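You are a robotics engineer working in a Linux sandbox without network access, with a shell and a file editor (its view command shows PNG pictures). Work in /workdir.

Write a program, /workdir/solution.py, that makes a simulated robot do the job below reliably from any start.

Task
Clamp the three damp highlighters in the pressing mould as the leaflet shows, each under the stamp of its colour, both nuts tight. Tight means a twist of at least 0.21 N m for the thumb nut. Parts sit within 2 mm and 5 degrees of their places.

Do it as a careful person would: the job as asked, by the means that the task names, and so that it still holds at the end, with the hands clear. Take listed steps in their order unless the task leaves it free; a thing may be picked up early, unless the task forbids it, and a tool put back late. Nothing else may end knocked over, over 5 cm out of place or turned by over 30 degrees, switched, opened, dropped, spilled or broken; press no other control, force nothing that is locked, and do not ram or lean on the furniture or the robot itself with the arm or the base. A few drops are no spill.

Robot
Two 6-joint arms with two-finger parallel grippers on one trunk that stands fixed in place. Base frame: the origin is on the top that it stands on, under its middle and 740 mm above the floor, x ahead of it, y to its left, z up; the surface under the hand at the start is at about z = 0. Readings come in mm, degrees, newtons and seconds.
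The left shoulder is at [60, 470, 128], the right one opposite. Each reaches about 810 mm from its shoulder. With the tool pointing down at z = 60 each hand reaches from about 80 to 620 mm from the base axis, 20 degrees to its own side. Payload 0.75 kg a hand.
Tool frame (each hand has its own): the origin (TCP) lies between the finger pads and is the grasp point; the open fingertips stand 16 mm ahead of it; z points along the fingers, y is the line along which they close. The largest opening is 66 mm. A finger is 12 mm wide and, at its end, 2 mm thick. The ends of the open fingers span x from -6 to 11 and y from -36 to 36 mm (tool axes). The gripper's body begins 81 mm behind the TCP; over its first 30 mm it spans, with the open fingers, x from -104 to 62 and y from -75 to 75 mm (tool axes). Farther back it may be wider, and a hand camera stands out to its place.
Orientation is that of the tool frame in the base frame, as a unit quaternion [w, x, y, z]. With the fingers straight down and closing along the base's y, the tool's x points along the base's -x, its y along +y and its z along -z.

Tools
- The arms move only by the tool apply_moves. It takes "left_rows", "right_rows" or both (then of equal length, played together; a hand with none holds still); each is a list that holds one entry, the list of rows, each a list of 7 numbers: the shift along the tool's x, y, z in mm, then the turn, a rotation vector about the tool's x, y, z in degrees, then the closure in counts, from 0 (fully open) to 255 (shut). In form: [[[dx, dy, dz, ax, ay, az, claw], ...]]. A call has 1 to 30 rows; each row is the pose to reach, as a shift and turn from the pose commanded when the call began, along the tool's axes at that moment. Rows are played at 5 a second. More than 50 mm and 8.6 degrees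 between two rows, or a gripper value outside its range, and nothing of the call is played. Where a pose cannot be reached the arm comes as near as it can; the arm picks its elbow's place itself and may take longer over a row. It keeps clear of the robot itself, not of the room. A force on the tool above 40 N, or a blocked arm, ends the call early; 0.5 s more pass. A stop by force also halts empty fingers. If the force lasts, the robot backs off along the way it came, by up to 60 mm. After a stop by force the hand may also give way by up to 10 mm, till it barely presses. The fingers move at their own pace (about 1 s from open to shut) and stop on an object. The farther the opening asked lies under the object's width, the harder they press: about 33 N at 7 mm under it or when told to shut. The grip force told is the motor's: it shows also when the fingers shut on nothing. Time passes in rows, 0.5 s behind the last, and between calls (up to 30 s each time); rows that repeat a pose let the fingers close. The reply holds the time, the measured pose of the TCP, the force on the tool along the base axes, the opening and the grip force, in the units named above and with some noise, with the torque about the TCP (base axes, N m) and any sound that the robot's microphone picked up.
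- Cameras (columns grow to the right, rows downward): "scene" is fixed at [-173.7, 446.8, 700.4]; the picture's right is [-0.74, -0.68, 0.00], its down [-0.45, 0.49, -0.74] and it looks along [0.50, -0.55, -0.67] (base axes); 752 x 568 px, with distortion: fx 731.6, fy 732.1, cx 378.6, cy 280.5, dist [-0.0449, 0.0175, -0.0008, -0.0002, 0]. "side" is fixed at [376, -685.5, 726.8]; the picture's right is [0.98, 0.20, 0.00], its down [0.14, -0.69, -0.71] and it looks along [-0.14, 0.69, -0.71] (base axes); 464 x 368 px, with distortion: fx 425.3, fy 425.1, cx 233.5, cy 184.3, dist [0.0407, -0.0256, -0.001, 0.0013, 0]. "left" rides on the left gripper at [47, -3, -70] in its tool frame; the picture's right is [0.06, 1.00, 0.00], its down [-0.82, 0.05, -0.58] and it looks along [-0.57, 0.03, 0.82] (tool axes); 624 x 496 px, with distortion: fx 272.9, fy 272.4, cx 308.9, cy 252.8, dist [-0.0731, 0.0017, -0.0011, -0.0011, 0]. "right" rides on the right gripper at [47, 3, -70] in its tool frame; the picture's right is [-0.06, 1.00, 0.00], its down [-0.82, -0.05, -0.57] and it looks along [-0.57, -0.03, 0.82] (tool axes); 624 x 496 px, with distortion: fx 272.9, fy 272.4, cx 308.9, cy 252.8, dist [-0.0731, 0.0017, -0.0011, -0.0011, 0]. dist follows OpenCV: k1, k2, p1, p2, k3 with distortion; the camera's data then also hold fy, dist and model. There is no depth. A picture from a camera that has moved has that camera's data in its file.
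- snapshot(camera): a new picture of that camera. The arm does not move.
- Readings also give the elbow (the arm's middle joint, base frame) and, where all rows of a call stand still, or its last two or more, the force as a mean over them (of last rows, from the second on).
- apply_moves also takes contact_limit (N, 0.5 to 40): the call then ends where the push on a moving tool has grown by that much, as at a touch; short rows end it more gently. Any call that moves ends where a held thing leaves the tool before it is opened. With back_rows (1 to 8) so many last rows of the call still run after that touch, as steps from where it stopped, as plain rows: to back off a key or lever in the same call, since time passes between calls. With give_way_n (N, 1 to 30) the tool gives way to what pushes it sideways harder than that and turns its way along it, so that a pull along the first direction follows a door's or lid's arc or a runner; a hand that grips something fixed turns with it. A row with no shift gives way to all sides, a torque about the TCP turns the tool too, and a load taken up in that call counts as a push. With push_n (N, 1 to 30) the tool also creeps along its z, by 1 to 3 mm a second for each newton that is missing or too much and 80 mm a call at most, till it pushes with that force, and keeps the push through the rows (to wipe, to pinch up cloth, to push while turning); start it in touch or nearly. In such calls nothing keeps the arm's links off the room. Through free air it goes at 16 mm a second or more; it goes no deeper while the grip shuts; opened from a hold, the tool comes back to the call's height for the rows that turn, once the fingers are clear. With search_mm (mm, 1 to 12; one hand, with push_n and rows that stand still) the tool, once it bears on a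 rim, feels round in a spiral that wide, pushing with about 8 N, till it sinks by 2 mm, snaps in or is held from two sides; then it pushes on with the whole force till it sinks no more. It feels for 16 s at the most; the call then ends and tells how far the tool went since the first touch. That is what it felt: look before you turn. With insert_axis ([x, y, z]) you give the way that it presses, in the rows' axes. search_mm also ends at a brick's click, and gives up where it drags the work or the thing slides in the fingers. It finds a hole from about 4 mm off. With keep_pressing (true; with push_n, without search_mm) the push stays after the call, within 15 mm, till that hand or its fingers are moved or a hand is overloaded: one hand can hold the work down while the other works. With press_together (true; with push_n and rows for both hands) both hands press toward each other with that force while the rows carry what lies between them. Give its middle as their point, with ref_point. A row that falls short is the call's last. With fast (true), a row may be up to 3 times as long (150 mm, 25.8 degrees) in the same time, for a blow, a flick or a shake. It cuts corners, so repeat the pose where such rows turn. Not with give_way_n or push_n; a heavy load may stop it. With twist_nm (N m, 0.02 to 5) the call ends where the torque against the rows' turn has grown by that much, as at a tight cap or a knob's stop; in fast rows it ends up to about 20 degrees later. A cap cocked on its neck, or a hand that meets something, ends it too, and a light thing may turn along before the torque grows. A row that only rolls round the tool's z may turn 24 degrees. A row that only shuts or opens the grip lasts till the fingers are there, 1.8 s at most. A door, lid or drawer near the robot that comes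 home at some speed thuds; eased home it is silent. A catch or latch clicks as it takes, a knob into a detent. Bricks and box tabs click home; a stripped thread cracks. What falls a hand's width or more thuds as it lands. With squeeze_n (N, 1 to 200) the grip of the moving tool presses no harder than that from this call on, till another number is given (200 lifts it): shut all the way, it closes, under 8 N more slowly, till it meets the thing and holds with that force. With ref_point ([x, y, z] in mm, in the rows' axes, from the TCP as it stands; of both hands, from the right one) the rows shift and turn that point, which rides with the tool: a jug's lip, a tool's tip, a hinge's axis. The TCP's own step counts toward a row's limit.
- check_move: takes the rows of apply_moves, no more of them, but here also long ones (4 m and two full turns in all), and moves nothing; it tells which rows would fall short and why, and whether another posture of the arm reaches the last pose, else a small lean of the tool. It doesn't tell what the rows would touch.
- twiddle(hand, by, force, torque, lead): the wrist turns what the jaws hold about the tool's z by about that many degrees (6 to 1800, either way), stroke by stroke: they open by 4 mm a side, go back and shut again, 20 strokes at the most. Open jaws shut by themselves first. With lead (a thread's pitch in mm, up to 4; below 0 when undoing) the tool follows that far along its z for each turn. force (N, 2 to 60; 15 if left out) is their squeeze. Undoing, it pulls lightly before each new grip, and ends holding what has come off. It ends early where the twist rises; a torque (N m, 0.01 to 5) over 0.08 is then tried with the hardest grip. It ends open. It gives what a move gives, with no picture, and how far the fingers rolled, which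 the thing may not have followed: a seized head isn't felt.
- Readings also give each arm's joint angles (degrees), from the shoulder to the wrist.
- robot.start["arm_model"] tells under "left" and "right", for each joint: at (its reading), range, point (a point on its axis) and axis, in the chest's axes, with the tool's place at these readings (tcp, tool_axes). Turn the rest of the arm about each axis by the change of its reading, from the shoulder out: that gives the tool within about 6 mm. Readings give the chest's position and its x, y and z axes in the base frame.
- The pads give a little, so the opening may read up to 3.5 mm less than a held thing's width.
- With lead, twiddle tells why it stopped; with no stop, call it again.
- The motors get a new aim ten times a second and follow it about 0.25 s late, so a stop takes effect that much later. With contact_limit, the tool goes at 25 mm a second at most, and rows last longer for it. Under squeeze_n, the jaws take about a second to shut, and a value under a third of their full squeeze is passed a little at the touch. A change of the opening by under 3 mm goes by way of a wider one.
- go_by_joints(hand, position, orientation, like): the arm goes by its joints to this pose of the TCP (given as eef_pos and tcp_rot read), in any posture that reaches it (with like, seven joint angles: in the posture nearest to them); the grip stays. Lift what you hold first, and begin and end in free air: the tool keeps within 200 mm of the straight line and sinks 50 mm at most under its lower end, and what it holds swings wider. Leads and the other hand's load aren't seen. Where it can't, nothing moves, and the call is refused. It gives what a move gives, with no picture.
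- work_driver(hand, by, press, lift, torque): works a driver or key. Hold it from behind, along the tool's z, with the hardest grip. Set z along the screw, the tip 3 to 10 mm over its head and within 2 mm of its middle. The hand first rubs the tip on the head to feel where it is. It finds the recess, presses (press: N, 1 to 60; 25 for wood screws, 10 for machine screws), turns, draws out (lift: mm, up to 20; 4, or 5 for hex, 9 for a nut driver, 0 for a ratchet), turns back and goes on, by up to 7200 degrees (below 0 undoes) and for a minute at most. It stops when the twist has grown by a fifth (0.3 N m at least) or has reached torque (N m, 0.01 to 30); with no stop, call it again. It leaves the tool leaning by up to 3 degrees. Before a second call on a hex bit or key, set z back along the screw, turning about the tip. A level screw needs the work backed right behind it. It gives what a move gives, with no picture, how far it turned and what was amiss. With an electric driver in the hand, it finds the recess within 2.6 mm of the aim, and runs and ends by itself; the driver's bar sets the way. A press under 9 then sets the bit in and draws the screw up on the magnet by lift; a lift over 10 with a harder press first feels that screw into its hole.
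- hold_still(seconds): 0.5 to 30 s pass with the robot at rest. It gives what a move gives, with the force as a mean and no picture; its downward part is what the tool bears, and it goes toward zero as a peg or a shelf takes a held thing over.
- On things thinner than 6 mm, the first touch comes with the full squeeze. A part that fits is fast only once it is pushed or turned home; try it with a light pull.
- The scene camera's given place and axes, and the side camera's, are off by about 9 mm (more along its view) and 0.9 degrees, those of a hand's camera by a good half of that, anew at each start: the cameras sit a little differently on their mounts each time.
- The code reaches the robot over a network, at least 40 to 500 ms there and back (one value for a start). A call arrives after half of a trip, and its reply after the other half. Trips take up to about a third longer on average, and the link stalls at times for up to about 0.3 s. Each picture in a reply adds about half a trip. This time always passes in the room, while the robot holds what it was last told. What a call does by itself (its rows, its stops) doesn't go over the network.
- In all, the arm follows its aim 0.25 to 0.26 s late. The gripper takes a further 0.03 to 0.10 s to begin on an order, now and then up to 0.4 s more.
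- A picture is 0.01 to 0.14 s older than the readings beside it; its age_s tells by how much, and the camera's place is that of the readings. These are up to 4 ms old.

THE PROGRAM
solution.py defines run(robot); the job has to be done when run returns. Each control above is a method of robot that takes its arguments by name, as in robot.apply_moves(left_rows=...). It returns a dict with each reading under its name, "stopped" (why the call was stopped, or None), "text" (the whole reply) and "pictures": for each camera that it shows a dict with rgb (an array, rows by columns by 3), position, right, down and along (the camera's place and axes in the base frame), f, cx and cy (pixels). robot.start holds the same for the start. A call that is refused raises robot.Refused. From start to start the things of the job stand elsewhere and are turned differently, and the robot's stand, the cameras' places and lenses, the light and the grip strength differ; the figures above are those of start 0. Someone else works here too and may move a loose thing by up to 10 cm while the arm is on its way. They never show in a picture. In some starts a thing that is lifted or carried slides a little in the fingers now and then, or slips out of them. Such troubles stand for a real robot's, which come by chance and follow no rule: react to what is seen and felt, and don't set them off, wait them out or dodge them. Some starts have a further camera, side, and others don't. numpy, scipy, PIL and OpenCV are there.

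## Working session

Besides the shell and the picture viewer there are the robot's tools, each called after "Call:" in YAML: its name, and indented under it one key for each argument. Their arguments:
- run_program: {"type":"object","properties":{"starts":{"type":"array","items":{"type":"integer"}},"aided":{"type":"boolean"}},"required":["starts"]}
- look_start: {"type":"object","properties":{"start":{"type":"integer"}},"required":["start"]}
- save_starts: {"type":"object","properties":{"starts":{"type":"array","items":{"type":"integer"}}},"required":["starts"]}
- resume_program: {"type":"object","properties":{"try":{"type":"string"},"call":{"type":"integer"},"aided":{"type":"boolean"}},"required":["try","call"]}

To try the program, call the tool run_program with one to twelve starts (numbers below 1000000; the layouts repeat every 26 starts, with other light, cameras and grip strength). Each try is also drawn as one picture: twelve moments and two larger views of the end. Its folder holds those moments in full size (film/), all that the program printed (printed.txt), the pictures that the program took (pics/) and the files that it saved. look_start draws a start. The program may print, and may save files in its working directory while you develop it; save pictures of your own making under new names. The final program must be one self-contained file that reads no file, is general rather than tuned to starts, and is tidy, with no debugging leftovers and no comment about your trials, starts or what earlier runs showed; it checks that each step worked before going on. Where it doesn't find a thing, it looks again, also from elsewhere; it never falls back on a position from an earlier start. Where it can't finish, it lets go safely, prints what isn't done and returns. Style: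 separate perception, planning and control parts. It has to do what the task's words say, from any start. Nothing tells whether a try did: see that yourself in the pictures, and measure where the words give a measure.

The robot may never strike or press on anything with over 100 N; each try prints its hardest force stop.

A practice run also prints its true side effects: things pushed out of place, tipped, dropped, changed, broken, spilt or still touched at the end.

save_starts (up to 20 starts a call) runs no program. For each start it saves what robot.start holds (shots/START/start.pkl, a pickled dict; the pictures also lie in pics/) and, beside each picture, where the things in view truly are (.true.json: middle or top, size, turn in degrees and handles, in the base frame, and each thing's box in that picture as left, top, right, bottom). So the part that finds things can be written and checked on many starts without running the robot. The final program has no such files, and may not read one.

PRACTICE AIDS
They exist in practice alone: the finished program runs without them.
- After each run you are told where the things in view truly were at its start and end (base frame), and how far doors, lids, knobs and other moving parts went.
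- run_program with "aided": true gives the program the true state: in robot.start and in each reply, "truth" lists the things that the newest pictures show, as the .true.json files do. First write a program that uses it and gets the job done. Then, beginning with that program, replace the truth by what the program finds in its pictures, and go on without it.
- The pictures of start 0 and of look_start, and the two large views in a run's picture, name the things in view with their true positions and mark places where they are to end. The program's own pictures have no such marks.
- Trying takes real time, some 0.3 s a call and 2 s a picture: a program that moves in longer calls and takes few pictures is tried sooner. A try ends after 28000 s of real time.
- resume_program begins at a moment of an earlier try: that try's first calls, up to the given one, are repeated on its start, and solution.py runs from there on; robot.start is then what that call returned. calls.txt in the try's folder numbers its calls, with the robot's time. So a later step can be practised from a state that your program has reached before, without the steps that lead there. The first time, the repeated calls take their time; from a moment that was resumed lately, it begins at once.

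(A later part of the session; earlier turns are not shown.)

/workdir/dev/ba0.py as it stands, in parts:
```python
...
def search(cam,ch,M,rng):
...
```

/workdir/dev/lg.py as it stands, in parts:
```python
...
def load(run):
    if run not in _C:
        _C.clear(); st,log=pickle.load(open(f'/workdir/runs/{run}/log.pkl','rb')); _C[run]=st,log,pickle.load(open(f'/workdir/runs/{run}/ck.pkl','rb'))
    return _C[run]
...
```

```bash
cd /workdir; cp dev/final_024.py solution.py; cmp solution.py runs/024_start221/solution.py && echo restored; nproc; uptime; ls -la --time-style=full-iso dev/meas.py runs/026_start221 runs/026_start221/pics | head -30; ls -d runs/025* runs/02[12]*; ls runs/022*/ | head -12; ls -la --time-style=full-iso runs/024_start2*/printed.txt
```

```text
restored
2
 12:18:41 up 47 min,  0 users,  load average: 0.00, 0.00, 0.00
-rw-r--r-- 1 agent agent 1300 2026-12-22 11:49:16.772833612 +0000 dev/meas.py

runs/026_start221:
total 1412
drwxr-xr-x   4 agent agent    4096 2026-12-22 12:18:15.628897166 +0000 .
drwxr-xr-x 103 agent agent    4096 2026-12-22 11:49:48.320834765 +0000 ..
-rw-r--r--   1 agent agent   16764 1970-01-01 00:00:00.000000000 +0000 calls.txt
drwxr-xr-x   2 agent agent    4096 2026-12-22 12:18:15.620897166 +0000 film
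-rw-r--r--   1 agent agent 1299520 1970-01-01 00:00:00.000000000 +0000 film.png
drwxr-xr-x   2 agent agent    4096 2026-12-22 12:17:43.374603380 +0000 pics
-rw-r--r--   1 agent agent     689 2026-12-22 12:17:44.128896015 +0000 printed.txt
-rw-r--r--   1 agent agent   98912 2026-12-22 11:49:48.326845120 +0000 solution.py

runs/026_start221/pics:
total 3860
drwxr-xr-x 2 agent agent   4096 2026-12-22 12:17:43.374603380 +0000 .
drwxr-xr-x 4 agent agent   4096 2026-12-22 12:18:15.628897166 +0000 ..
-rw-r--r-- 1 agent agent    273 1970-01-01 00:00:00.000000000 +0000 753_left.json
-rw-r--r-- 1 agent agent 349436 1970-01-01 00:00:00.000000000 +0000 753_left.png
-rw-r--r-- 1 agent agent    276 1970-01-01 00:00:00.000000000 +0000 755_left.json
-rw-r--r-- 1 agent agent 354988 1970-01-01 00:00:00.000000000 +0000 755_left.png
-rw-r--r-- 1 agent agent    277 1970-01-01 00:00:00.000000000 +0000 759_right.json
-rw-r--r-- 1 agent agent 369882 1970-01-01 00:00:00.000000000 +0000 759_right.png
-rw-r--r-- 1 agent agent    277 1970-01-01 00:00:00.000000000 +0000 761_right.json
-rw-r--r-- 1 agent agent 374243 1970-01-01 00:00:00.000000000 +0000 761_right.png
-rw-r--r-- 1 agent agent    275 1970-01-01 00:00:00.000000000 +0000 763_right.json
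-rw-r--r-- 1 agent agent 368156 1970-01-01 00:00:00.000000000 +0000 763_right.png
-rw-r--r-- 1 agent agent    275 1970-01-01 00:00:00.000000000 +0000 766_right.json
-rw-r--r-- 1 agent agent 342590 1970-01-01 00:00:00.000000000 +0000 766_right.png
-rw-r--r-- 1 agent agent    275 1970-01-01 00:00:00.000000000 +0000 768_right.json
runs/021_start116
runs/021_start118
runs/021_start121
runs/021_start122
runs/021_start123
runs/021_start124
runs/021_start125
runs/021_start126
runs/021_start127
runs/021_start128
runs/021_start129
runs/022_start130
runs/022_start132
runs/022_start134
runs/022_start138
runs/022_start140
runs/022_start147
runs/022_start149
runs/022_start153
runs/022_start130/:
calls.txt
ck.pkl
film.png
log.pkl
printed.txt
solution.py
trace.txt

runs/022_start132/:
calls.txt
ck.pkl
-rw-r--r-- 1 agent agent  28 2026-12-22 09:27:37.318873135 +0000 runs/024_start208/printed.txt
-rw-r--r-- 1 agent agent  52 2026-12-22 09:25:54.434274215 +0000 runs/024_start210/printed.txt
-rw-r--r-- 1 agent agent  28 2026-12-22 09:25:18.562272083 +0000 runs/024_start212/printed.txt
-rw-r--r-- 1 agent agent  28 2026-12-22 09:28:42.438284202 +0000 runs/024_start214/printed.txt
-rw-r--r-- 1 agent agent  52 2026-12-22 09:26:31.682276429 +0000 runs/024_start216/printed.txt
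-rw-r--r-- 1 agent agent  28 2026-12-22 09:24:31.526269287 +0000 runs/024_start217/printed.txt
-rw-r--r-- 1 agent agent  28 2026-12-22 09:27:37.226397591 +0000 runs/024_start218/printed.txt
-rw-r--r-- 1 agent agent  28 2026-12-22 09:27:22.762279466 +0000 runs/024_start219/printed.txt
-rw-r--r-- 1 agent agent 133 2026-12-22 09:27:19.158279252 +0000 runs/024_start220/printed.txt
-rw-r--r-- 1 agent agent  58 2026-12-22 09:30:26.166290368 +0000 runs/024_start221/printed.txt
-rw-r--r-- 1 agent agent  58 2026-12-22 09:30:17.394289846 +0000 runs/024_start222/printed.txt
-rw-r--r-- 1 agent agent  28 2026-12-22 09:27:38.790280419 +0000 runs/024_start223/printed.txtls: cannot access 'runs/025*': No such file or directory
```

```bash
cd /workdir; for d in runs/02[12]_*; do echo "== $d"; grep -h "SEATED.*\(stamp\|plate\)" $d/trace.txt | cut -c1-170; done
```

```text
== runs/021_start116
[108 179s]  SEATED guide plate True ([0.51, 0.38], 'in mould [ 0.   0.1 16.2]', np.float64(0.1)) | true rel [  0.   0. -16.] tilt 0
[139 219s]  SEATED gold stamp True ([0.96, 0.03], 'in mould [-52.9   0.3  21.5]', np.float64(0.1)) | true rel [ 0. 53. -1.] tilt 0
[173 261s]  SEATED rose stamp True ([0.27, 0.04], 'in mould [ 0.2  0.2 21.5]', np.float64(0.1)) | true rel [ 0.  0. -1.] tilt 0
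[201 298s]  SEATED bronze stamp True ([0.68, 0.03], 'in mould [52.3  0.6 21.5]', np.float64(0.1)) | true rel [  1. -52.  -1.] tilt 0
== runs/021_start118
[115 178s]  SEATED guide plate True ([0.48, 0.34], 'in mould [ 0.   0.3 16.3]', np.float64(0.2)) | true rel [  0.   0. -16.] tilt 0
[141 214s]  SEATED gold stamp True ([0.41, 0.01], 'in mould [-51.8   0.3  21.5]', np.float64(0.0)) | true rel [ 0. 52. -1.] tilt 0
[172 259s]  SEATED rose stamp True ([1.16, 0.03], 'in mould [-1.1 -0.2 21.5]', np.float64(0.0)) | true rel [ 0.  2. -1.] tilt 0
[201 299s]  SEATED bronze stamp True ([0.98, 0.02], 'in mould [51.   0.2 21.5]', np.float64(0.0)) | true rel [  0. -51.  -1.] tilt 0
== runs/021_start121
[211 387s]  SEATED guide plate True ([0.65, 0.41], 'in mould [ 0.6 -0.2 16.3]', np.float64(0.2)) | true rel [  0.  -1. -16.] tilt 0
[238 431s]  SEATED gold stamp True ([0.27, 0.03], 'in mould [-52.3   0.1  21.5]', np.float64(0.1)) | true rel [ 0. 52. -1.] tilt 0
[271 483s]  SEATED rose stamp True ([0.62, 0.02], 'in mould [-0.4  0.5 21.5]', np.float64(0.1)) | true rel [ 1.  0. -1.] tilt 0
[313 550s]  SEATED bronze stamp True ([0.7, 0.02], 'in mould [51.6  0.6 21.5]', np.float64(0.1)) | true rel [  1. -52.  -1.] tilt 0
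== runs/021_start122
[129 186s]  SEATED guide plate True ([0.74, 0.3], 'in mould [ 0.7  0.2 16.2]', np.float64(0.1)) | true rel [  0.   0. -16.] tilt 0
[152 219s]  SEATED gold stamp True ([0.74, 0.01], 'in mould [-52.7   0.2  21.5]', np.float64(0.1)) | true rel [ 0. 53. -1.] tilt 0
[182 263s]  SEATED rose stamp True ([0.45, 0.0], 'in mould [-0.4  0.  21.5]', np.float64(0.1)) | true rel [ 0.  1. -1.] tilt 0
[204 290s]  SEATED bronze stamp True ([0.56, 0.01], 'in mould [51.5  0.3 21.5]', np.float64(0.0)) | true rel [  0. -51.  -1.] tilt 0
== runs/021_start123
[156 224s]  SEATED guide plate True ([0.39, 0.39], 'in mould [-0.3 -0.3 16.3]', np.float64(0.3)) | true rel [  0.   1. -16.] tilt 0
[198 272s]  SEATED gold stamp True ([0.91, 0.01], 'in mould [-51.6   0.8  21.5]', np.float64(0.1)) | true rel [ 1. 52. -1.] tilt 0
[231 312s]  SEATED rose stamp True ([0.62, 0.02], 'in mould [-0.5  0.3 21.5]', np.float64(0.0)) | true rel [ 0.  1. -1.] tilt 0
[256 344s]  SEATED bronze stamp True ([0.4, 0.01], 'in mould [52.3  0.2 21.5]', np.float64(0.0)) | true rel [  1. -52.  -1.] tilt 0
== runs/021_start124
[110 177s]  SEATED guide plate True ([0.3, 0.41], 'in mould [ 0.1 -0.3 16.2]', np.float64(0.3)) | true rel [  0.   0. -16.] tilt 0
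[141 219s]  SEATED gold stamp True ([0.17, 0.03], 'in mould [-52.1   0.2  21.5]', np.float64(0.0)) | true rel [ 0. 52. -1.] tilt 0
[200 310s]  SEATED rose stamp True ([0.76, 0.01], 'in mould [-0.6 -0.5 21.5]', np.float64(0.1)) | true rel [ 0.  1. -1.] tilt 0
[226 348s]  SEATED bronze stamp True ([0.15, 0.03], 'in mould [52.   0.2 21.5]', np.float64(0.1)) | true rel [  0. -52.  -1.] tilt 0
== runs/021_start125
[135 214s]  SEATED guide plate True ([0.67, 0.3], 'in mould [ 0.1  0.5 16.3]', np.float64(0.2)) | true rel [  0.   0. -16.] tilt 0
[165 258s]  SEATED gold stamp True ([0.66, 0.02], 'in mould [-52.4   0.5  21.5]', np.float64(0.1)) | true rel [ 1. 53. -1.] tilt 0
[196 304s]  SEATED rose stamp True ([0.05, 0.03], 'in mould [ 0.   0.  21.5]', np.float64(0.1)) | true rel [ 0.  0. -1.] tilt 0
[224 343s]  SEATED bronze stamp True ([0.22, 0.03], 'in mould [52.1  0.2 21.5]', np.float64(0.1)) | true rel [  0. -52.  -1.] tilt 0
== runs/021_start126
[114 175s]  SEATED guide plate True ([0.39, 0.29], 'in mould [-0.2 -0.1 16.3]', np.float64(0.1)) | true rel [  0.   1. -16.] tilt 0
[142 213s]  SEATED gold stamp True ([0.48, 0.01], 'in mould [-52.5   0.1  21.5]', np.float64(0.0)) | true rel [ 0. 52. -1.] tilt 0
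[168 250s]  SEATED rose stamp True ([0.45, 0.03], 'in mould [-0.3  0.4 21.5]', np.float64(0.1)) | true rel [ 1.  1. -1.] tilt 0
[191 277s]  SEATED bronze stamp True ([0.62, 0.01], 'in mould [51.4  0.2 21.5]', np.float64(0.1)) | true rel [  0. -51.  -1.] tilt 0
== runs/021_start127
[141 223s]  SEATED guide plate True ([0.29, 0.37], 'in mould [-0.1  0.  16.4]', np.float64(0.2)) | true rel [  0.   0. -16.] tilt 0
[176 278s]  SEATED gold stamp True ([0.3, 0.03], 'in mould [-52.3  -0.1  21.5]', np.float64(0.0)) | true rel [ 0. 52. -1.] tilt 0
[210 330s]  SEATED rose stamp True ([0.38, 0.03], 'in mould [ 0.3  0.2 21.5]', np.float64(0.0)) | true rel [ 0.  0. -1.] tilt 0
[237 367s]  SEATED bronze stamp True ([0.35, 0.02], 'in mould [52.   0.3 21.5]', np.float64(0.1)) | true rel [  0. -52.  -1.] tilt 0
== runs/021_start128
[119 175s]  SEATED guide plate True ([0.48, 0.3], 'in mould [ 0.4  0.1 16.2]', np.float64(0.0)) | true rel [  0.   0. -16.] tilt 0
[148 210s]  SEATED gold stamp False ([1.38, 0.02], 'in mould [-50.6   0.3  21.5]', np.float64(0.0)) | true rel [ 0. 50. -1.] tilt 0
[154 221s]  SEATED gold stamp False ([1.32, 0.07], 'in mould [-50.7  -0.1  21.6]', np.float64(0.0)) | true rel [ 0. 50. -1.] tilt 0
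[177 247s]  SEATED gold stamp True ([0.84, 0.04], 'in mould [-51.4   0.6  21.5]', np.float64(0.0)) | true rel [ 1. 51. -1.] tilt 0
[200 280s]  SEATED rose stamp True ([0.88, 0.02], 'in mould [-0.7  0.5 21.5]', np.float64(0.0)) | true rel [ 0.  1. -1.] tilt 0
[233 318s]  SEATED bronze stamp True ([1.0, 0.02], 'in mould [51.1  0.3 21.5]', np.float64(0.0)) | true rel [  0. -51.  -1.] tilt 0
== runs/021_start129
[138 201s]  SEATED guide plate True ([0.63, 0.42], 'in mould [ 0.6  0.1 16.4]', np.float64(0.1)) | true rel [  0.   0. -16.] tilt 0
[167 238s]  SEATED gold stamp True ([0.77, 0.0], 'in mould [-52.8  -0.   21.5]', np.float64(0.0)) | true rel [ 0. 53. -1.] tilt 0
[269 364s]  SEATED rose stamp True ([0.54, 0.01], 'in mould [-0.5  0.1 21.5]', np.float64(0.0)) | true rel [ 0.  0. -1.] tilt 0
[293 394s]  SEATED bronze stamp True ([0.48, 0.01], 'in mould [52.1  0.5 21.5]', np.float64(0.0)) | true rel [  1. -52.  -1.] tilt 0
== runs/022_start130
[121 184s]  SEATED guide plate True ([0.7, 0.28], 'in mould [ 0.3  0.4 16.3]', np.float64(0.2)) | true rel [  0.   0. -16.] tilt 0
[174 262s]  SEATED gold stamp True ([0.43, 0.04], 'in mould [-51.8   0.4  21.5]', np.float64(0.0)) | true rel [ 1. 51. -1.] tilt 0
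[201 302s]  SEATED rose stamp True ([0.23, 0.03], 'in mould [ 0.1 -0.2 21.5]', np.float64(0.0)) | true rel [ 0.  0. -1.] tilt 0
[226 335s]  SEATED bronze stamp True ([0.82, 0.01], 'in mould [52.8 -0.2 21.5]', np.float64(0.0)) | true rel [  0. -53.  -1.] tilt 0
== runs/022_start132
[148 225s]  SEATED guide plate True ([0.18, 0.35], 'in mould [-0.1 -0.1 16.3]', np.float64(0.1)) | true rel [  0.   1. -16.] tilt 0
[180 265s]  SEATED gold stamp True ([0.29, 0.03], 'in mould [-52.3  -0.1  21.5]', np.float64(0.0)) | true rel [ 0. 52. -1.] tilt 0
[210 307s]  SEATED rose stamp True ([0.61, 0.02], 'in mould [-0.6 -0.2 21.5]', np.float64(0.0)) | true rel [ 0.  1. -1.] tilt 0
[237 343s]  SEATED bronze stamp True ([0.17, 0.01], 'in mould [52.1  0.1 21.5]', np.float64(0.0)) | true rel [  0. -52.  -1.] tilt 0
== runs/022_start134
[119 186s]  SEATED guide plate True ([0.61, 0.2], 'in mould [-0.5  0.  16.1]', np.float64(0.3)) | true rel [  0.   0. -16.] tilt 0
[148 230s]  SEATED gold stamp True ([0.81, 0.01], 'in mould [-52.8   0.1  21.5]', np.float64(0.1)) | true rel [ 0. 53. -1.] tilt 0
[177 274s]  SEATED rose stamp True ([0.14, 0.03], 'in mould [-0.1 -0.  21.5]', np.float64(0.1)) | true rel [ 0.  1. -1.] tilt 0
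[202 307s]  SEATED bronze stamp True ([0.43, 0.03], 'in mould [51.7  0.3 21.5]', np.float64(0.0)) | true rel [  0. -52.  -1.] tilt 0
== runs/022_start138
[140 227s]  SEATED guide plate True ([0.26, 0.42], 'in mould [-0.1  0.1 16.3]', np.float64(0.0)) | true rel [  0.   1. -16.] tilt 0
[164 264s]  SEATED gold stamp True ([0.53, 0.04], 'in mould [-52.5  -0.1  21.5]', np.float64(0.1)) | true rel [ 0. 53. -1.] tilt 0
[189 298s]  SEATED rose stamp True ([0.07, 0.03], 'in mould [ 0.1  0.  21.5]', np.float64(0.1)) | true rel [ 0.  1. -1.] tilt 0
[219 337s]  SEATED bronze stamp True ([0.27, 0.04], 'in mould [51.7 -0.  21.5]', np.float64(0.1)) | true rel [  0. -51.  -1.] tilt 0
== runs/022_start140
[142 219s]  SEATED guide plate True ([0.15, 0.26], 'in mould [ 0.1  0.1 16.2]', np.float64(0.1)) | true rel [  0.   0. -16.] tilt 0
[163 249s]  SEATED gold stamp True ([0.46, 0.04], 'in mould [-52.1   0.4  21.5]', np.float64(0.1)) | true rel [ 0. 52. -1.] tilt 0
[199 298s]  SEATED rose stamp True ([0.39, 0.03], 'in mould [-0.3  0.2 21.5]', np.float64(0.1)) | true rel [ 0.  1. -1.] tilt 0
[226 334s]  SEATED bronze stamp True ([0.21, 0.03], 'in mould [52.2 -0.  21.5]', np.float64(0.1)) | true rel [  0. -52.  -1.] tilt 0
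== runs/022_start147
[193 287s]  SEATED guide plate True ([0.21, 0.43], 'in mould [ 0.2  0.1 16.4]', np.float64(0.2)) | true rel [  0.   0. -16.] tilt 0
[214 315s]  SEATED gold stamp True ([0.64, 0.04], 'in mould [-52.6  -0.   21.5]', np.float64(0.1)) | true rel [ 0. 53. -1.] tilt 0
[238 343s]  SEATED rose stamp True ([0.51, 0.02], 'in mould [-0.5 -0.  21.5]', np.float64(0.1)) | true rel [ 0.  1. -1.] tilt 0
[266 375s]  SEATED bronze stamp True ([0.62, -0.0], 'in mould [51.7  0.5 21.5]', np.float64(0.1)) | true rel [  1. -52.  -1.] tilt 0
== runs/022_start149
[126 194s]  SEATED guide plate True ([0.68, 0.25], 'in mould [ 0.7 -0.  16.2]', np.float64(0.2)) | true rel [  0.   0. -16.] tilt 0
[155 231s]  SEATED gold stamp True ([0.88, 0.02], 'in mould [-52.4   0.8  21.5]', np.float64(0.0)) | true rel [ 1. 53. -1.] tilt 0
[184 267s]  SEATED rose stamp True ([0.01, 0.04], 'in mould [ 0.   0.  21.5]', np.float64(0.0)) | true rel [ 0.  0. -1.] tilt 0
[212 302s]  SEATED bronze stamp True ([0.48, 0.01], 'in mould [51.6  0.3 21.5]', np.float64(0.0)) | true rel [  0. -52.  -1.] tilt 0
== runs/022_start153
[126 188s]  SEATED guide plate True ([0.68, 0.29], 'in mould [-0.3  0.4 16.2]', np.float64(0.3)) | true rel [  0.   1. -16.] tilt 0
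[159 229s]  SEATED gold stamp True ([0.9, 0.04], 'in mould [-51.2   0.4  21.5]', np.float64(0.0)) | true rel [ 0. 51. -1.] tilt 0
[184 265s]  SEATED rose stamp True ([0.35, 0.02], 'in mould [-0.4  0.  21.5]', np.float64(0.0)) | true rel [ 0.  1. -1.] tilt 0
[207 294s]  SEATED bronze stamp True ([0.92, 0.0], 'in mould [51.2  0.5 21.5]', np.float64(0.0)) | true rel [  1. -51.  -1.] tilt 0
```

```bash
cd /workdir; for d in runs/02[12]_*; do echo "$d probes: $(grep -c 'PROBE.*stamp' $d/trace.txt)  $(grep -h SETBACK $d/trace.txt | cut -c1-70 | tr '\n' ';')"; done; grep -h "PROBE.*stamp" runs/02[12]_*/trace.txt | awk '{print $10}' | sort -n | tr '\n' ' '; echo; ls -la runs/02[12]_*/log.pkl | awk '{print $5}' | tr '\n' ' '
```

```text
runs/021_start116 probes: 4  
runs/021_start118 probes: 3  
runs/021_start121 probes: 4  [276 492s] SETBACK the bronze stamp has moved;
runs/021_start122 probes: 3  
runs/021_start123 probes: 5  [311 410s] SETBACK the first nut was missed;[335 440s] SETBACK the first nut has shifted in the fingers;
runs/021_start124 probes: 3  [155 244s] SETBACK the rose stamp has shifted in the fingers;[171 270s] SETBACK the rose stamp does not lie where it was put;
runs/021_start125 probes: 3  [236 360s] SETBACK stopped in row 12 (right hand): the held thing left;
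runs/021_start126 probes: 3  
runs/021_start127 probes: 3  [147 238s] SETBACK the gold stamp has moved;[254 393s] SETBACK the clamp bar was missed;
runs/021_start128 probes: 4  
runs/021_start129 probes: 9  [221 300s] SETBACK the rose stamp does not go in;
runs/022_start130 probes: 3  [137 210s] SETBACK stopped in row 26 (right hand): the held thing left;
runs/022_start132 probes: 4  
runs/022_start134 probes: 3  
runs/022_start138 probes: 3  [49 91s] SETBACK stopped in row 14 (left hand): the held thing left th;
runs/022_start140 probes: 3  
runs/022_start147 probes: 3  [147 234s] SETBACK stopped in row 8 (right hand): the held thing left ;
runs/022_start149 probes: 3  [334 489s] SETBACK the second nut has moved;
runs/022_start153 probes: 4  
-6.04 -5.95 -5.93 -5.91 -5.83 -5.82 -5.71 -5.58 -5.48 -5.41 -5.37 -5.27 -5.16 -4.91 -4.85 -4.77 -4.76 -4.75 -4.72 -4.67 -4.62 -4.58 -4.49 -4.43 -4.38 -4.37 -4.32 -4.31 -4.30 -4.28 -4.24 -4.24 -4.06 -4.04 -3.96 -3.93 -3.93 -3.89 -3.88 -3.80 -3.54 -3.50 -3.46 -3.39 -3.36 -3.32 -3.16 -3.12 -3.09 -3.01 -2.96 -2.91 -2.74 -2.69 -2.61 -2.49 -2.40 -2.11 -1.70 -1.64 -1.47 -1.42 -1.33 -1.32 -1.20 -1.16 -0.94 -0.94 -0.20 2.46 
39959650 38010956 39884903 40308335 40792308 40723249 38836331 39609771 
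```

```bash
cd /workdir; cat > /tmp/drift.py <<'EOF'
import pickle,glob,re,numpy as np
A=[];B=[];V=[]
for d in sorted(glob.glob('runs/02[12]_*')):
    try: start,log=pickle.load(open(d+'/log.pkl','rb'))
    except Exception as e: print(d,e); continue
    tr=open(d+'/trace.txt').read(); out=[]
    for c,y in (('gold',52),('rose',0),('bronze',-52)):
        m=re.search(r'\[(\d+) \d+s\]  SEATED %s stamp True.*in mould \[(.*?)\]'%c,tr); n=int(m[1]); v=np.array(m[2].split(),float)
        rel=[]
        for name,kw,r in log[n-1:]:
            t={x['name']:x for x in (r.get('truth') or [])} if isinstance(r,dict) else {}
            if c+' stamp' in t and 'mould base' in t: rel.append(np.array(t[c+' stamp']['centre'])[:2]-t['mould base']['centre'][:2]-(0,y))
        rel=np.array(rel); a,b=rel[:3].mean(0),rel[-150:].mean(0); A.append(a);B.append(b); V.append((v[1],-v[0]-y))
        out.append(f"{c} seen {np.round(V[-1],1)} {a.round(1)}->{b.round(1)}")
    print(d[-3:],' | '.join(out))
A,B,V=map(np.array,(A,B,V)); print('mean',V.mean(0),A.mean(0),B.mean(0),'sd',V.std(0),A.std(0),B.std(0)); print('slope',np.polyfit(V[:,1],A[:,1],1),np.polyfit(V[:,1],B[:,1],1), (A-V).std(0),(B-V).std(0))
EOF
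python3 /tmp/drift.py
```

```text
116 gold seen [0.3 0.9] [0. 1.]->[0.1 1. ] | rose seen [ 0.2 -0.2] [0. 0.]->[0. 0.] | bronze seen [ 0.6 -0.3] [1. 0.]->[1.3 0. ]
118 gold seen [ 0.3 -0.2] [0. 0.]->[ 0.8 -0. ] | rose seen [-0.2  1.1] [0. 2.]->[0. 2.] | bronze seen [0.2 1. ] [0. 1.]->[0.8 1.4]
runs/021_start121 [Errno 2] No such file or directory: 'runs/021_start121/log.pkl'
122 gold seen [0.2 0.7] [0. 1.]->[-0.3  0.3] | rose seen [0.  0.4] [0. 1.]->[-0.5  1. ] | bronze seen [0.3 0.5] [0. 1.]->[0.5 0.7]
runs/021_start123 [Errno 2] No such file or directory: 'runs/021_start123/log.pkl'
runs/021_start124 [Errno 2] No such file or directory: 'runs/021_start124/log.pkl'
runs/021_start125 [Errno 2] No such file or directory: 'runs/021_start125/log.pkl'
126 gold seen [0.1 0.5] [0. 0.]->[-0.1 -0.1] | rose seen [0.4 0.3] [1. 1.]->[0.9 0.4] | bronze seen [0.2 0.6] [0. 1.]->[0.9 1.2]
runs/021_start127 [Errno 2] No such file or directory: 'runs/021_start127/log.pkl'
runs/021_start128 [Errno 2] No such file or directory: 'runs/021_start128/log.pkl'
runs/021_start129 [Errno 2] No such file or directory: 'runs/021_start129/log.pkl'
130 gold seen [ 0.4 -0.2] [ 1. -1.]->[ 1. -1.] | rose seen [-0.2 -0.1] [0. 0.]->[0. 0.] | bronze seen [-0.2 -0.8] [ 0. -1.]->[ 0. -1.]
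132 gold seen [-0.1  0.3] [0. 0.]->[0.6 0. ] | rose seen [-0.2  0.6] [0. 1.]->[-0.  1.] | bronze seen [ 0.1 -0.1] [0. 0.]->[0.8 0. ]
134 gold seen [0.1 0.8] [0. 1.]->[-0.7  0.7] | rose seen [-0.   0.1] [0. 1.]->[0.  0.3] | bronze seen [0.3 0.3] [0. 0.]->[0.  0.3]
runs/022_start138 [Errno 2] No such file or directory: 'runs/022_start138/log.pkl'
140 gold seen [0.4 0.1] [0. 0.]->[0.4 0. ] | rose seen [0.2 0.3] [0. 1.]->[0. 1.] | bronze seen [-0.  -0.2] [0. 0.]->[0. 0.]
runs/022_start147 [Errno 2] No such file or directory: 'runs/022_start147/log.pkl'
runs/022_start149 [Errno 2] No such file or directory: 'runs/022_start149/log.pkl'
runs/022_start153 [Errno 2] No such file or directory: 'runs/022_start153/log.pkl'
mean [0.14166667 0.26666667] [0.125      0.45833333] [0.27555556 0.39083333] sd [0.2158639  0.46157941] [0.33071891 0.7058781 ] [0.50143005 0.68498395]
slope [1.26466754 0.12108866] [1.25462842 0.05626575] [0.27335366 0.41524758] [0.42320609 0.38424921]
```

```bash
cd /workdir; awk '/=== STEP 5/,/=== STEP 6/' runs/021_start129/trace.txt | cut -c1-190 | head -110
```

```text
[167 238s] === STEP 5 rose stamp cpu 28.71
[167 238s] choose rose stamp right lean 0 spot None
[169 244s]    move right 20 [ 200.4 -237.8  119.1] err [0.2 0.1 0.2 0.2 0.1 0.1] F [2.2, 3.3, -0.4]
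[170 244s]  reloc rose stamp 1.00 [ 203.5 -239.1    5.2] yaw -0.2 tilt [-14.   0.] | est-true [ 3.6  0.9 -0.3] ttilt 15 tz [-2.0, 43.0]
[171 246s]    move right 3 [ 199.2 -239.    68.3] err [-0.3 -0.4 -1.9 -0.2  0.3 -0.2] F [0.4, 0.4, 2.1]
[172 246s]  reloc rose stamp 0.97 [ 203.5 -239.1    5.4] yaw -0.8 tilt [-14.5   0.6] | est-true [ 3.5  1.  -0.1] ttilt 15 tz [-2.0, 43.0]
[173 248s]    move right 2 [ 198.9 -238.9   59.5] err [ 0.4 -0.2 -1.6  0.2  0.2 -0.1] F [0.9, 0.9, 2.0]
[174 250s]    move right 7 [ 198.9 -238.9   37. ] err [-0.2 -0.2  0.  -0.1 -0.2  0. ] F [0.7, 0.2, 1.4]
[175 251s]    nudge right True err [-0.4 -0.4 -0.5] [-0.3 -0.1 -0.3] F [-0.3, -1.3, 1.2]
[177 254s]    move right 2 [ 198.5 -239.1   48. ] err [-0.2 -0.8  0.1  0.  -0.1  0.1] F [-1.2, 0.9, -3.6]
[178 254s]  held rose stamp 0.97 [ -3.3   0.3 -28.3] yaw 0.2 tilt [ 0.1 -0.4] w 21.10 | est-true [2.5 1.7 0.5] ttilt 15 tz [12.0, 58.0]
[179 260s]    move right 23 [345.6 -52.6  78.5] err [-0.8  0.4 -0.2  0.  -0.2  0.2] F [-4.3, -5.0, -1.7]
[180 260s]  held rose stamp 1.00 [ -3.4   0.  -28.2] yaw 0.2 tilt [ 0.1 -0.4] w 21.10 | est-true [1.1 3.5 1.1] ttilt 1 tz [49.0, 82.0]
[181 262s]    move right 2 [345.8 -52.9  71.3] err [ 0.5 -0.5  0.4 -0.2  0.1 -0. ] F [-0.2, 1.5, 1.4]
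[182 262s]  held rose stamp 0.96 [ -2.8   0.2 -22.5] yaw 0.2 tilt [-11.6  -0.4] w 21.10 | est-true [1.2 0.6 5.7] ttilt 1 tz [42.0, 75.0]
[183 264s]    nudge right True err [ 0.2  0.7 -0.1] [11.2  0.8 -0.1] F [-1.9, -2.8, 0.1]
[184 265s]    nudge right False err [-0.2 -0.1 -0.3] [11.   0.9 -0.1] F [1.2, 1.4, -1.0]
[185 267s]    nudge right True err [0.3 0.5 4.5] [11.   0.9  0.2] F [-1.0, -1.8, 4.2]
[186 267s]  held rose stamp 1.00 [ -2.8   0.2 -22.6] yaw 0.2 tilt [-11.6  -0.4] w 21.10 | est-true [0.7 1.2 5.6] ttilt 1 tz [29.0, 62.0]
[186 267s]  PROBE rose stamp beside 0.74 over entry -0.20 F [-1.0, -1.8, 4.2]
[187 268s]    move right 4 [346.  -49.1  64.7] err [-1.8 -0.2 -0.5 -0.2  0.2 -0.2] F [-3.5, -6.2, -1.0]
[188 268s]  held rose stamp 1.00 [ -3.    0.2 -22.4] yaw 0.2 tilt [-11.6  -0.4] w 21.10 | est-true [1.1 1.1 6.1] ttilt 12 tz [31.0, 74.0]
[189 270s]    nudge right True err [-0.3 -0.3  1.6] [-0.6 -0.3 -0.1] F [-0.7, -0.5, 0.8]
[190 271s]    nudge right True err [-0.4 -0.4  1.4] [-0.6 -0.3 -0.1] F [-0.1, -1.3, 0.8]
[191 272s]    nudge right True err [-0.5 -0.6  0.3] [-0.6 -0.4 -0.1] F [-3.0, -4.4, 0.9]
[192 273s]    nudge right False err [-0.2 -0.2  0.2] [-0.6 -0.3 -0.1] F [-0.7, 0.4, 0.1]
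[193 275s]    nudge right True err [1.  1.5 7.4] [-0.1 -0.6 -0. ] F [-1.2, -0.3, 8.3]
[194 275s]  held rose stamp 1.00 [ -2.9   0.2 -22.6] yaw 0.2 tilt [-11.6  -0.4] w 21.10 | est-true [0.8 1.9 6.6] ttilt 9 tz [28.0, 69.0]
[194 275s]  PROBE rose stamp beside 1.85 over entry 2.46 F [-1.2, -0.3, 8.3]
[195 276s]    move right 2 [346.1 -50.   64.7] err [-0.3  0.2 -0.7 -0.   0.2  0.2] F [4.4, 6.1, -0.6]
[196 276s]  held rose stamp 0.96 [ -2.8   0.2 -22.9] yaw 0.2 tilt [-11.6  -0.4] w 21.10 | est-true [1.  1.9 5.5] ttilt 8 tz [33.0, 73.0]
[197 278s]    nudge right True err [-1.2 -0.8  1.1] [-0.1  0.3  0.1] F [0.0, -1.2, 1.2]
[198 279s]    nudge right False err [-0.1  0.3  0.6] [0.  0.1 0.1] F [2.1, 1.4, -1.4]
[199 280s]    nudge right True err [0.7 1.1 5.2] [-0.2 -0.1  0.1] F [-4.5, -6.1, 5.3]
[200 280s]  held rose stamp 1.00 [ -1.7   0.  -24.6] yaw 0.2 tilt [-12.3   0.1] w 21.10 | est-true [0.9 2.  3.5] ttilt 4 tz [29.0, 65.0]
[200 280s]  PROBE rose stamp beside 1.39 over entry -1.64 F [-4.5, -6.1, 5.3]
[201 282s]    move right 2 [346.  -49.2  66.8] err [ 0.7 -0.6 -3.3 -0.1  0.   0.1] F [-2.8, -4.7, -1.1]
[202 282s]  held rose stamp 0.96 [ -1.8  -0.  -24.5] yaw 0.2 tilt [-12.3   0.1] w 21.10 | est-true [0.6 2.1 4. ] ttilt 5 tz [34.0, 70.0]
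[203 283s]    nudge right False err [ 0.6  0.7 -0.1] [ 0.2 -0.1  0. ] F [2.9, 4.3, -0.6]
[204 284s]    nudge right False err [-0.3 -0.8  0.4] [-0.1  0.1  0. ] F [-0.4, -1.8, -2.1]
[205 285s]    nudge right False err [0.2 0.2 0.2] [ 0.1 -0.1 -0. ] F [0.7, 2.4, -1.3]
[206 287s]    nudge right True err [0.5 0.9 3.2] [-0.1  0.1 -0. ] F [-1.8, -4.4, 3.0]
[207 287s]  held rose stamp 1.00 [ -1.7  -0.  -24.6] yaw 0.2 tilt [-12.3   0.2] w 21.10 | est-true [0.6 1.9 3.8] ttilt 5 tz [29.0, 65.0]
[207 287s]  PROBE rose stamp beside 1.67 over entry -1.32 F [-1.8, -4.4, 3.0]
[208 288s]    move right 2 [346.6 -49.7  66.8] err [-0.3  0.1  0.3  0.  -0.2 -0.1] F [0.7, -0.2, -3.0]
[209 288s]  held rose stamp 1.00 [ -1.7  -0.1 -24.5] yaw 0.2 tilt [-12.3   0.2] w 20.50 | est-true [0.4 2.4 3.8] ttilt 5 tz [38.0, 74.0]
[210 290s]    nudge right True err [ 0.3  0.7 -0.6] [-0.3 -0.  -0. ] F [-4.1, -7.1, -1.5]
[211 291s]    nudge right False err [-0.1 -0.4  0.6] [-0.7  0.1 -0.1] F [-2.2, -4.4, -1.4]
[212 293s]    nudge right True err [0.2 0.4 3.8] [-0.7  0.2  0. ] F [-1.4, -4.8, 4.1]
[213 293s]  held rose stamp 1.00 [ -1.8  -0.  -24.5] yaw 0.2 tilt [-12.3   0.2] w 20.70 | est-true [1.1 1.9 4.2] ttilt 5 tz [29.0, 66.0]
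[213 293s]  PROBE rose stamp beside 1.14 over entry -0.94 F [-1.4, -4.8, 4.1]
[214 294s]    move right 2 [345.2 -49.8  66.6] err [ 0.6  0.   0.8 -0.1 -0.1  0.1] F [4.2, 6.8, 0.2]
[215 294s]  held rose stamp 1.00 [ -1.9  -0.  -24.3] yaw 0.2 tilt [-12.3   0.2] w 20.70 | est-true [0.9 2.1 4.3] ttilt 5 tz [38.0, 74.0]
[216 296s]    nudge right True err [ 0.5  0.3 -0.5] [-0.5  0.1  0.2] F [-2.6, -5.1, -1.1]
[217 297s]    nudge right False err [-0.1 -1.  -0.2] [-0.8  0.3 -0.2] F [-1.2, -1.1, -1.8]
[218 298s]    nudge right False err [-0.5 -0.   0.5] [-0.7  0.4 -0.2] F [-2.7, -3.1, -2.1]
[219 299s]    nudge right False err [ 0.1 -0.1  0.6] [-0.7  0.3  0.2] F [0.6, 0.8, -0.8]
[220 300s]    nudge right True err [0.7 0.4 4. ] [-0.7  0.3  0.1] F [-3.2, -4.7, 3.1]
[221 300s]  held rose stamp 1.00 [ -1.8  -0.  -24.4] yaw 0.2 tilt [-12.3   0.2] w 20.70 | est-true [0.7 2.1 4.2] ttilt 5 tz [29.0, 66.0]
[221 300s]  PROBE rose stamp beside 0.91 over entry -0.94 F [-3.2, -4.7, 3.1]
[221 300s] SETBACK the rose stamp does not go in
[222 307s]    move right 22 [ 370.8 -252.4   45.4] err [-1.1  0.6 -0.9 -0.1  0.2  0. ] F [0.5, 1.2, 0.1]
[223 307s]  held rose stamp 0.92 [ -1.7   0.  -24.5] yaw 0.2 tilt [-12.3   0.2] w 20.70 | est-true [2.8 3.2 3.8] ttilt 5 tz [15.0, 51.0]
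[224 308s]    move right 3 [ 370.8 -252.6   35.6] err [-0.6  0.2  1.3  0.  -0.1  0.1] F [-0.2, 0.9, 9.1]
[225 310s]    nudge right True err [-0.4  0.4  4.6] [-0.   0.   0.1] F [-4.5, -2.5, 9.2]
[226 311s]    nudge right True err [-0.2  0.4  4.5] [ 0.  -0.1  0.1] F [-3.5, -1.5, 10.8]
[227 312s]    nudge right True err [0.1 0.7 4.6] [ 0.  -0.1  0.1] F [-2.5, -1.4, 8.4]
[228 314s]    nudge right True err [0.4 0.8 4.6] [ 0.1 -0.1  0.1] F [-3.1, -0.8, 11.5]
[229 315s]    nudge right True err [0.6 0.9 4.5] [ 0.2 -0.2  0.1] F [-1.6, -0.8, 10.1]
[230 316s]    nudge right True err [0.7 0.9 4.5] [ 0.2 -0.2  0.1] F [-2.5, -0.2, 9.2]
[231 317s]    nudge right True err [0.8 0.7 4.5] [ 0.2 -0.2  0.1] F [-2.8, -1.2, 8.8]
[232 318s]    nudge right True err [0.9 0.7 4.5] [ 0.2 -0.2  0.1] F [-2.5, -1.4, 9.2]
[233 320s]    nudge right True err [1.  0.8 4.4] [ 0.2 -0.2  0.1] F [-1.5, -1.0, 10.7]
[234 321s]    nudge right True err [1.1 0.8 4.3] [ 0.2 -0.2  0.1] F [-2.8, -1.4, 8.4]
[234 321s]   UNSETTLED [1.4 4.3] 3.00 1.20
[236 324s]    move right 6 [ 370.8 -249.9   80.2] err [ 0.2 -0.2 -0.2  0.2 -0.1 -0.1] F [-0.6, -0.6, -2.8]
[237 324s]  reloc rose stamp 0.96 [ 366.6 -255.2    8.9] yaw 31.1 tilt [-1.2  0.8] | est-true [4.2 4.  0.9] ttilt 0 tz [8.0, 40.0]
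[237 324s] choose rose stamp right lean 0 spot None
[239 328s]    move right 7 [ 368.5 -253.2  123.2] err [-0.7 -0.1  0.4  0.1  0.   0.1] F [1.9, 1.7, 1.4]
[240 328s]  reloc rose stamp 0.82 [ 366.7 -254.9    8.4] yaw 31.1 tilt [-0.2  0.1] | est-true [4.6 4.1 0.4] ttilt 0 tz [8.0, 40.0]
[241 330s]    move right 3 [ 369.1 -253.3   71.7] err [ 0.2  0.2 -1.9 -0.1 -0.   0. ] F [0.8, 0.4, 1.5]
[242 330s]  reloc rose stamp 0.91 [ 366.5 -254.9    8.7] yaw 31.1 tilt [-0.6  0.3] | est-true [4.4 4.1 0.7] ttilt 0 tz [8.0, 40.0]
[243 332s]    move right 2 [ 368.8 -253.2   63. ] err [ 0.2 -0.2 -0.8 -0.2  0.1 -0.2] F [-0.3, -0.3, 2.2]
[244 334s]    move right 7 [ 368.8 -253.2   40.5] err [ 0.4  0.3  0.3 -0.  -0.1  0.1] F [0.6, 0.7, 1.6]
[245 335s]    nudge right True err [ 0.6  0.4 -0.3] [-0.1  0.   0.1] F [-0.8, -0.6, 0.0]
[247 338s]    move right 2 [ 369.4 -252.6   51.8] err [ 0.   0.7 -0.4  0.1  0.   0. ] F [0.4, 0.7, -4.0]
[248 338s]  held rose stamp 1.00 [ -4.   -0.1 -28.8] yaw 0.1 tilt [0.  0.1] w 21.10 | est-true [3.4 4.  0.6] ttilt 0 tz [22.0, 54.0]
[249 345s]    move right 28 [344.4 -51.5  78.9] err [-0.6 -0.8 -0.  -0.1  0.3 -0.1] F [4.2, 5.9, -0.9]
[250 345s]  held rose stamp 0.93 [ -3.9  -0.1 -28.9] yaw 0.1 tilt [0.  0.1] w 21.10 | est-true [1.  4.  0.3] ttilt 1 tz [49.0, 82.0]
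[251 346s]    move right 2 [344.9 -51.9  72. ] err [-0.6  0.1  0.8  0.3 -0.2  0.1] F [0.5, 0.3, 1.4]
[252 346s]  held rose stamp 0.97 [ -3.9   0.  -28.9] yaw 0.1 tilt [-0.  0.] w 21.10 | est-true [1.2 3.4 0.8] ttilt 0 tz [43.0, 75.0]
[253 348s]    nudge right True err [-0.2  1.   1.4] [ 0.3 -0.1  0.2] F [-2.4, -2.4, -0.8]
[254 349s]    nudge right True err [1.  0.1 0.2] [-0.1 -0.4 -0.2] F [0.8, -1.1, -1.1]
[255 350s]    nudge right False err [-0.3 -0.7  0.1] [-0.2  0.   0.3] F [0.7, 0.8, -1.5]
[256 351s]    nudge right False err [-0.3 -0.8  0.3] [-0.2  0.  -0.2] F [-1.0, -0.6, -0.7]
[257 352s]    nudge right False err [-0.5 -0.4  0.5] [-0.2  0.1  0. ] F [-2.2, -2.5, -1.3]
[258 353s]    nudge right False err [-0.4 -0.4  0.6] [-0.1  0.   0. ] F [-2.0, -1.7, -1.7]
[259 354s]    nudge right False err [-0.2 -0.3  0.8] [-0.1  0.   0. ] F [-0.7, -1.4, -1.3]
[260 356s]    nudge right True err [ 0.5  0.1 -0.7] [-0.4  0.3 -0. ] F [-2.8, -4.7, -0.7]
[261 356s]  held rose stamp 1.00 [ -4.   -0.1 -28.9] yaw 0.1 tilt [-0.  0.] w 21.10 | est-true [0.7 3.3 0.6] ttilt 1 tz [29.0, 62.0]
[261 356s]  PROBE rose stamp beside 0.62 over entry -5.48 F [-2.8, -4.7, -0.7]
[262 357s]    nudge right False err [-0.3 -1.2  1. ] [-0.9  0.5 -0.1] F [-1.5, -3.1, -1.4]
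[263 358s]    nudge right False err [0.4 1.  1.6] [-0.3  0.3 -0.1] F [1.1, 2.3, -0.3]
[264 359s]    nudge right True err [0.4 0.8 1.5] [-0.4  0.4  0.4] F [-0.6, -0.5, 0.9]
[265 360s]    nudge right True err [0.4 0.6 0.7] [-0.5  0.4  0.2] F [-0.2, 0.8, 1.7]
[266 361s]    nudge right False err [ 0.1 -0.5  0.6] [-0.7  0.5  0.2] F [1.5, 1.2, -0.2]
[268 364s]    move right 6 [345.4 -52.3 103.1] err [ 0.2 -0.7  0.7 -0.1 -0.1 -0. ] F [-0.8, 0.3, -1.9]
[269 364s]  SEATED rose stamp True ([0.54, 0.01], 'in mould [-0.5  0.1 21.5]', np.float64(0.0)) | true rel [ 0.  0. -1.] tilt 0
[269 364s] === STEP 6 bronze stamp cpu 35.96
```

```bash
cd /workdir; grep -h -B2 "PROBE.*stamp" runs/02[12]_*/trace.txt | grep -v "^--" | grep -v " held " | paste - - | python3 -c "
import sys,re
rows=[]
for l in sys.stdin:
    e=re.search(r'err \[(.*?)\]',l); o=re.search(r'over entry (\S+) F \[(.*?)\]',l)
    if e and o: rows.append((float(o[1]),e[1].split(),o[2]))
for r in sorted(rows)[-26:]: print(r)
print([r[2].split(',')[2] for r in sorted(rows)[:-26]])
"
```

```text
(-3.36, ['0.4', '-0.1', '1.2'], '-1.5, -1.6, 1.4')
(-3.32, ['-0.7', '0.8', '0.9'], '0.1, -1.1, 1.1')
(-3.16, ['-0.9', '0.1', '0.9'], '-1.2, -1.4, 0.7')
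(-3.12, ['0.6', '1.', '1.7'], '1.0, 1.4, 1.4')
(-3.09, ['0.9', '1.7', '1.'], '1.1, 0.3, 1.1')
(-3.01, ['0.4', '0.7', '1.1'], '0.9, 0.8, 0.8')
(-2.96, ['0.7', '0.8', '1.9'], '-0.1, -0.1, 0.3')
(-2.91, ['0.7', '1.', '1.6'], '0.3, 1.0, 1.2')
(-2.74, ['0.2', '0.7', '1.8'], '1.1, 0.6, 0.8')
(-2.69, ['-0.1', '-0.4', '1.3'], '-0.7, -1.7, -0.6')
(-2.61, ['0.6', '2.1', '2.'], '0.1, 0.8, 0.7')
(-2.49, ['0.', '1.2', '1.5'], '-1.4, -1.0, 0.0')
(-2.4, ['0.7', '1.', '1.9'], '0.5, -0.5, 1.1')
(-2.11, ['0.2', '2.', '2.3'], '-0.3, 1.1, 1.9')
(-1.7, ['1.', '0.9', '2.5'], '0.1, 1.0, 4.1')
(-1.64, ['0.7', '1.1', '5.2'], '-4.5, -6.1, 5.3')
(-1.47, ['0.8', '-0.8', '3.3'], '-0.7, 1.0, 6.2')
(-1.42, ['0.7', '1.3', '3.4'], '-0.1, -0.3, 3.4')
(-1.33, ['1.8', '0.9', '2.9'], '-0.9, 0.7, 2.8')
(-1.32, ['0.5', '0.9', '3.2'], '-1.8, -4.4, 3.0')
(-1.2, ['1.2', '1.4', '3.3'], '-1.6, -2.0, 1.7')
(-1.16, ['0.9', '0.5', '3.4'], '-0.9, -0.3, 3.0')
(-0.94, ['0.2', '0.4', '3.8'], '-1.4, -4.8, 4.1')
(-0.94, ['0.7', '0.4', '4.'], '-3.2, -4.7, 3.1')
(-0.2, ['0.3', '0.5', '4.5'], '-1.0, -1.8, 4.2')
(2.46, ['1.', '1.5', '7.4'], '-1.2, -0.3, 8.3')
[' -1.0', ' 1.2', ' 0.8', ' 1.9', ' -0.1', ' -1.1', ' 0.4', ' -1.3', ' -0.7', ' -1.1', ' -1.6', ' -0.5', ' -1.7', ' 0.0', ' 0.4', ' 3.1', ' 0.5', ' -0.4', ' 0.7', ' 0.9', ' -0.4', ' -0.1', ' -0.2', ' 0.2', ' 1.8', ' 0.2', ' -0.3', ' -0.3', ' -0.9', ' 0.0', ' 1.0', ' 1.2', ' 1.5', ' -0.9', ' 0.7', ' 0.6', ' 0.8', ' 0.9', ' -0.4', ' -0.1', ' -0.1', ' 0.9', ' 0.7', ' 1.6']
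```

```bash
cd /workdir; grep -n "enough" runs/021_start129/solution.py runs/022_start130/solution.py | cut -c1-170; for r in 021 022; do echo $r; grep -h " held .*stamp" runs/${r}_*/trace.txt | awk '{print $6}' | sort -n | head -25 | tr '\n' ' '; echo;  grep -h " held .*nut" runs/${r}_*/trace.txt | awk '{print $6}' | sort -n | head -15 | tr '\n' ' '; echo; done; echo; grep -H " held .*\(stamp\|nut\)" runs/0{18,19,20,21,22}_*/trace.txt | python3 -c "
import sys,re,numpy as np
last={}
for l in sys.stdin:
    f=l.split(':')[0].split('/')[1]; m=re.search(r'\[(\d+) .*held (\w+ \w+) (\S+) \[(.*?)\] yaw (\S+) tilt \[(.*?)\] w (\S+) \| est-true \[(.*?)\] ttilt (\d+)',l)
    if not m: continue
    p=np.array(m[4].split(),float); t=np.array(m[6].split(),float); k=(f,m[2])
    if k in last and int(m[1])-last[k][2]<14 and (np.abs(p-last[k][0]).max()>1.5 or np.abs(t-last[k][1]).max()>2): print(f,m[1],m[2],m[3],'dp',(p-last[k][0]).round(1),'dt',(t-last[k][1]).round(1),'w',m[7],'e-t',last[k][3],'->',m[8],'tt',last[k][4],m[9])
    last[k]=(p,t,int(m[1]),m[8],m[9])
"
```

```text
runs/021_start129/solution.py:1545:        """Every move ends a little off: aims anew till a point is near enough its goal."""
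runs/022_start130/solution.py:962:    def best_fit(self, thing, pictures, guesses, error=5, best=(-1.0, None), enough=0.85):
runs/022_start130/solution.py:965:            if best[0] > enough:
runs/022_start130/solution.py:1024:        return self.best_fit(thing, [picture], guesses, enough=0.72 if firm else 0.85)
runs/022_start130/solution.py:1560:        """Every move ends a little off: aims anew till a point is near enough its goal."""
021
0.38 0.64 0.77 0.84 0.84 0.84 0.87 0.87 0.87 0.87 0.88 0.90 0.90 0.90 0.90 0.90 0.90 0.90 0.90 0.92 0.93 0.93 0.93 0.93 0.93 
0.15 0.30 0.84 0.87 0.87 0.87 0.88 0.88 0.88 0.88 0.88 0.88 0.88 0.89 0.90 
022
0.75 0.76 0.83 0.84 0.84 0.87 0.87 0.87 0.87 0.90 0.90 0.90 0.90 0.91 0.93 0.93 0.93 0.93 0.94 0.94 0.97 0.97 0.97 0.97 0.97 
0.67 0.76 0.78 0.80 0.82 0.83 0.84 0.86 0.87 0.88 0.90 0.90 0.92 0.92 0.94 

018_start10 258 first nut 1.00 dp [ 0.5  0.  -4.8] dt [-0.5 -0.4] w 28.20 e-t  3.1  2.2 -0.3 ->  0.3  1.8 -0.4 tt 0 0
018_start10 366 second nut 1.00 dp [ 0.1  0.1 -4. ] dt [-0.4 -0.5] w 28.50 e-t 1.8 2.3 0.2 -> 1.6 2.  1.3 tt 0 0
018_start8 212 bronze stamp 0.94 dp [-2.   0.  -1.2] dt [ 9.5 -1. ] w 20.60 e-t -0.6  0.4 -2.5 -> -1.1  3.5 -3.3 tt 12 0
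018_start8 266 first nut 0.86 dp [-1.6 -0.  -0.4] dt [0. 0.] w 28.40 e-t  1.4  1.9 -0.2 -> -1.7 -0.5  2.5 tt 0 1
018_start8 368 second nut 1.00 dp [-0.6  0.  -5.2] dt [6.2 0.2] w 28.20 e-t  1.   2.2 -0.3 -> -0.7  2.7  0.3 tt 0 7
018_start9 248 first nut 1.00 dp [-0.4  0.  -3.2] dt [ 3.1 -0.1] w 28.20 e-t -0.9 -0.8  0.  -> -1.2 -1.3  0.2 tt 0 3
019_start104 163 gold stamp 0.97 dp [-0.3  0.1 -5.2] dt [-0.9 -0.2] w 20.80 e-t 4.5 0.1 0.2 ->  4.  -0.9  0.4 tt 0 0
019_start105 168 rose stamp 1.00 dp [-0.2  0.1 -3.2] dt [1.9 0. ] w 20.70 e-t -3.1 -1.4  0.4 -> -1.5 -0.9 -0.4 tt 0 1
021_start124 155 rose stamp 0.38 dp [ 6.1  0.  -5.5] dt [-3.8 -0.2] w 20.60 e-t -1.2 -4.6  0.3 -> -4.3 -6.3  1.9 tt 0 62
021_start124 157 rose stamp 0.64 dp [11.2 -0.1 -0.1] dt [-28.3  -0.6] w 20.70 e-t -4.3 -6.3  1.9 -> -1.9 -4.9 -0.1 tt 62 54
021_start128 132 gold stamp 1.00 dp [-1.5 -0.1 -5.6] dt [ 9.6 -0.4] w 20.60 e-t -2.2 -1.5 -0.1 -> -2.  -0.4 -2.4 tt 0 0
021_start129 182 rose stamp 0.96 dp [0.6 0.2 5.7] dt [-11.7   0. ] w 21.10 e-t 1.1 3.5 1.1 -> 1.2 0.6 5.7 tt 1 1
021_start129 200 rose stamp 1.00 dp [ 1.1 -0.2 -1.7] dt [-0.7  0.5] w 21.10 e-t 1.  1.9 5.5 -> 0.9 2.  3.5 tt 8 4
022_start130 214 bronze stamp 0.97 dp [-1.4  0.  -6.8] dt [10.9 -0.2] w 20.70 e-t 3.1 0.7 0.3 ->  4.4  2.5 -3.5 tt 0 0
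022_start134 137 gold stamp 1.00 dp [-0.4  0.1 -4.4] dt [ 1.  -0.1] w 20.70 e-t  3.8  2.3 -0.3 -> 3.6 1.3 0.2 tt 0 0
```

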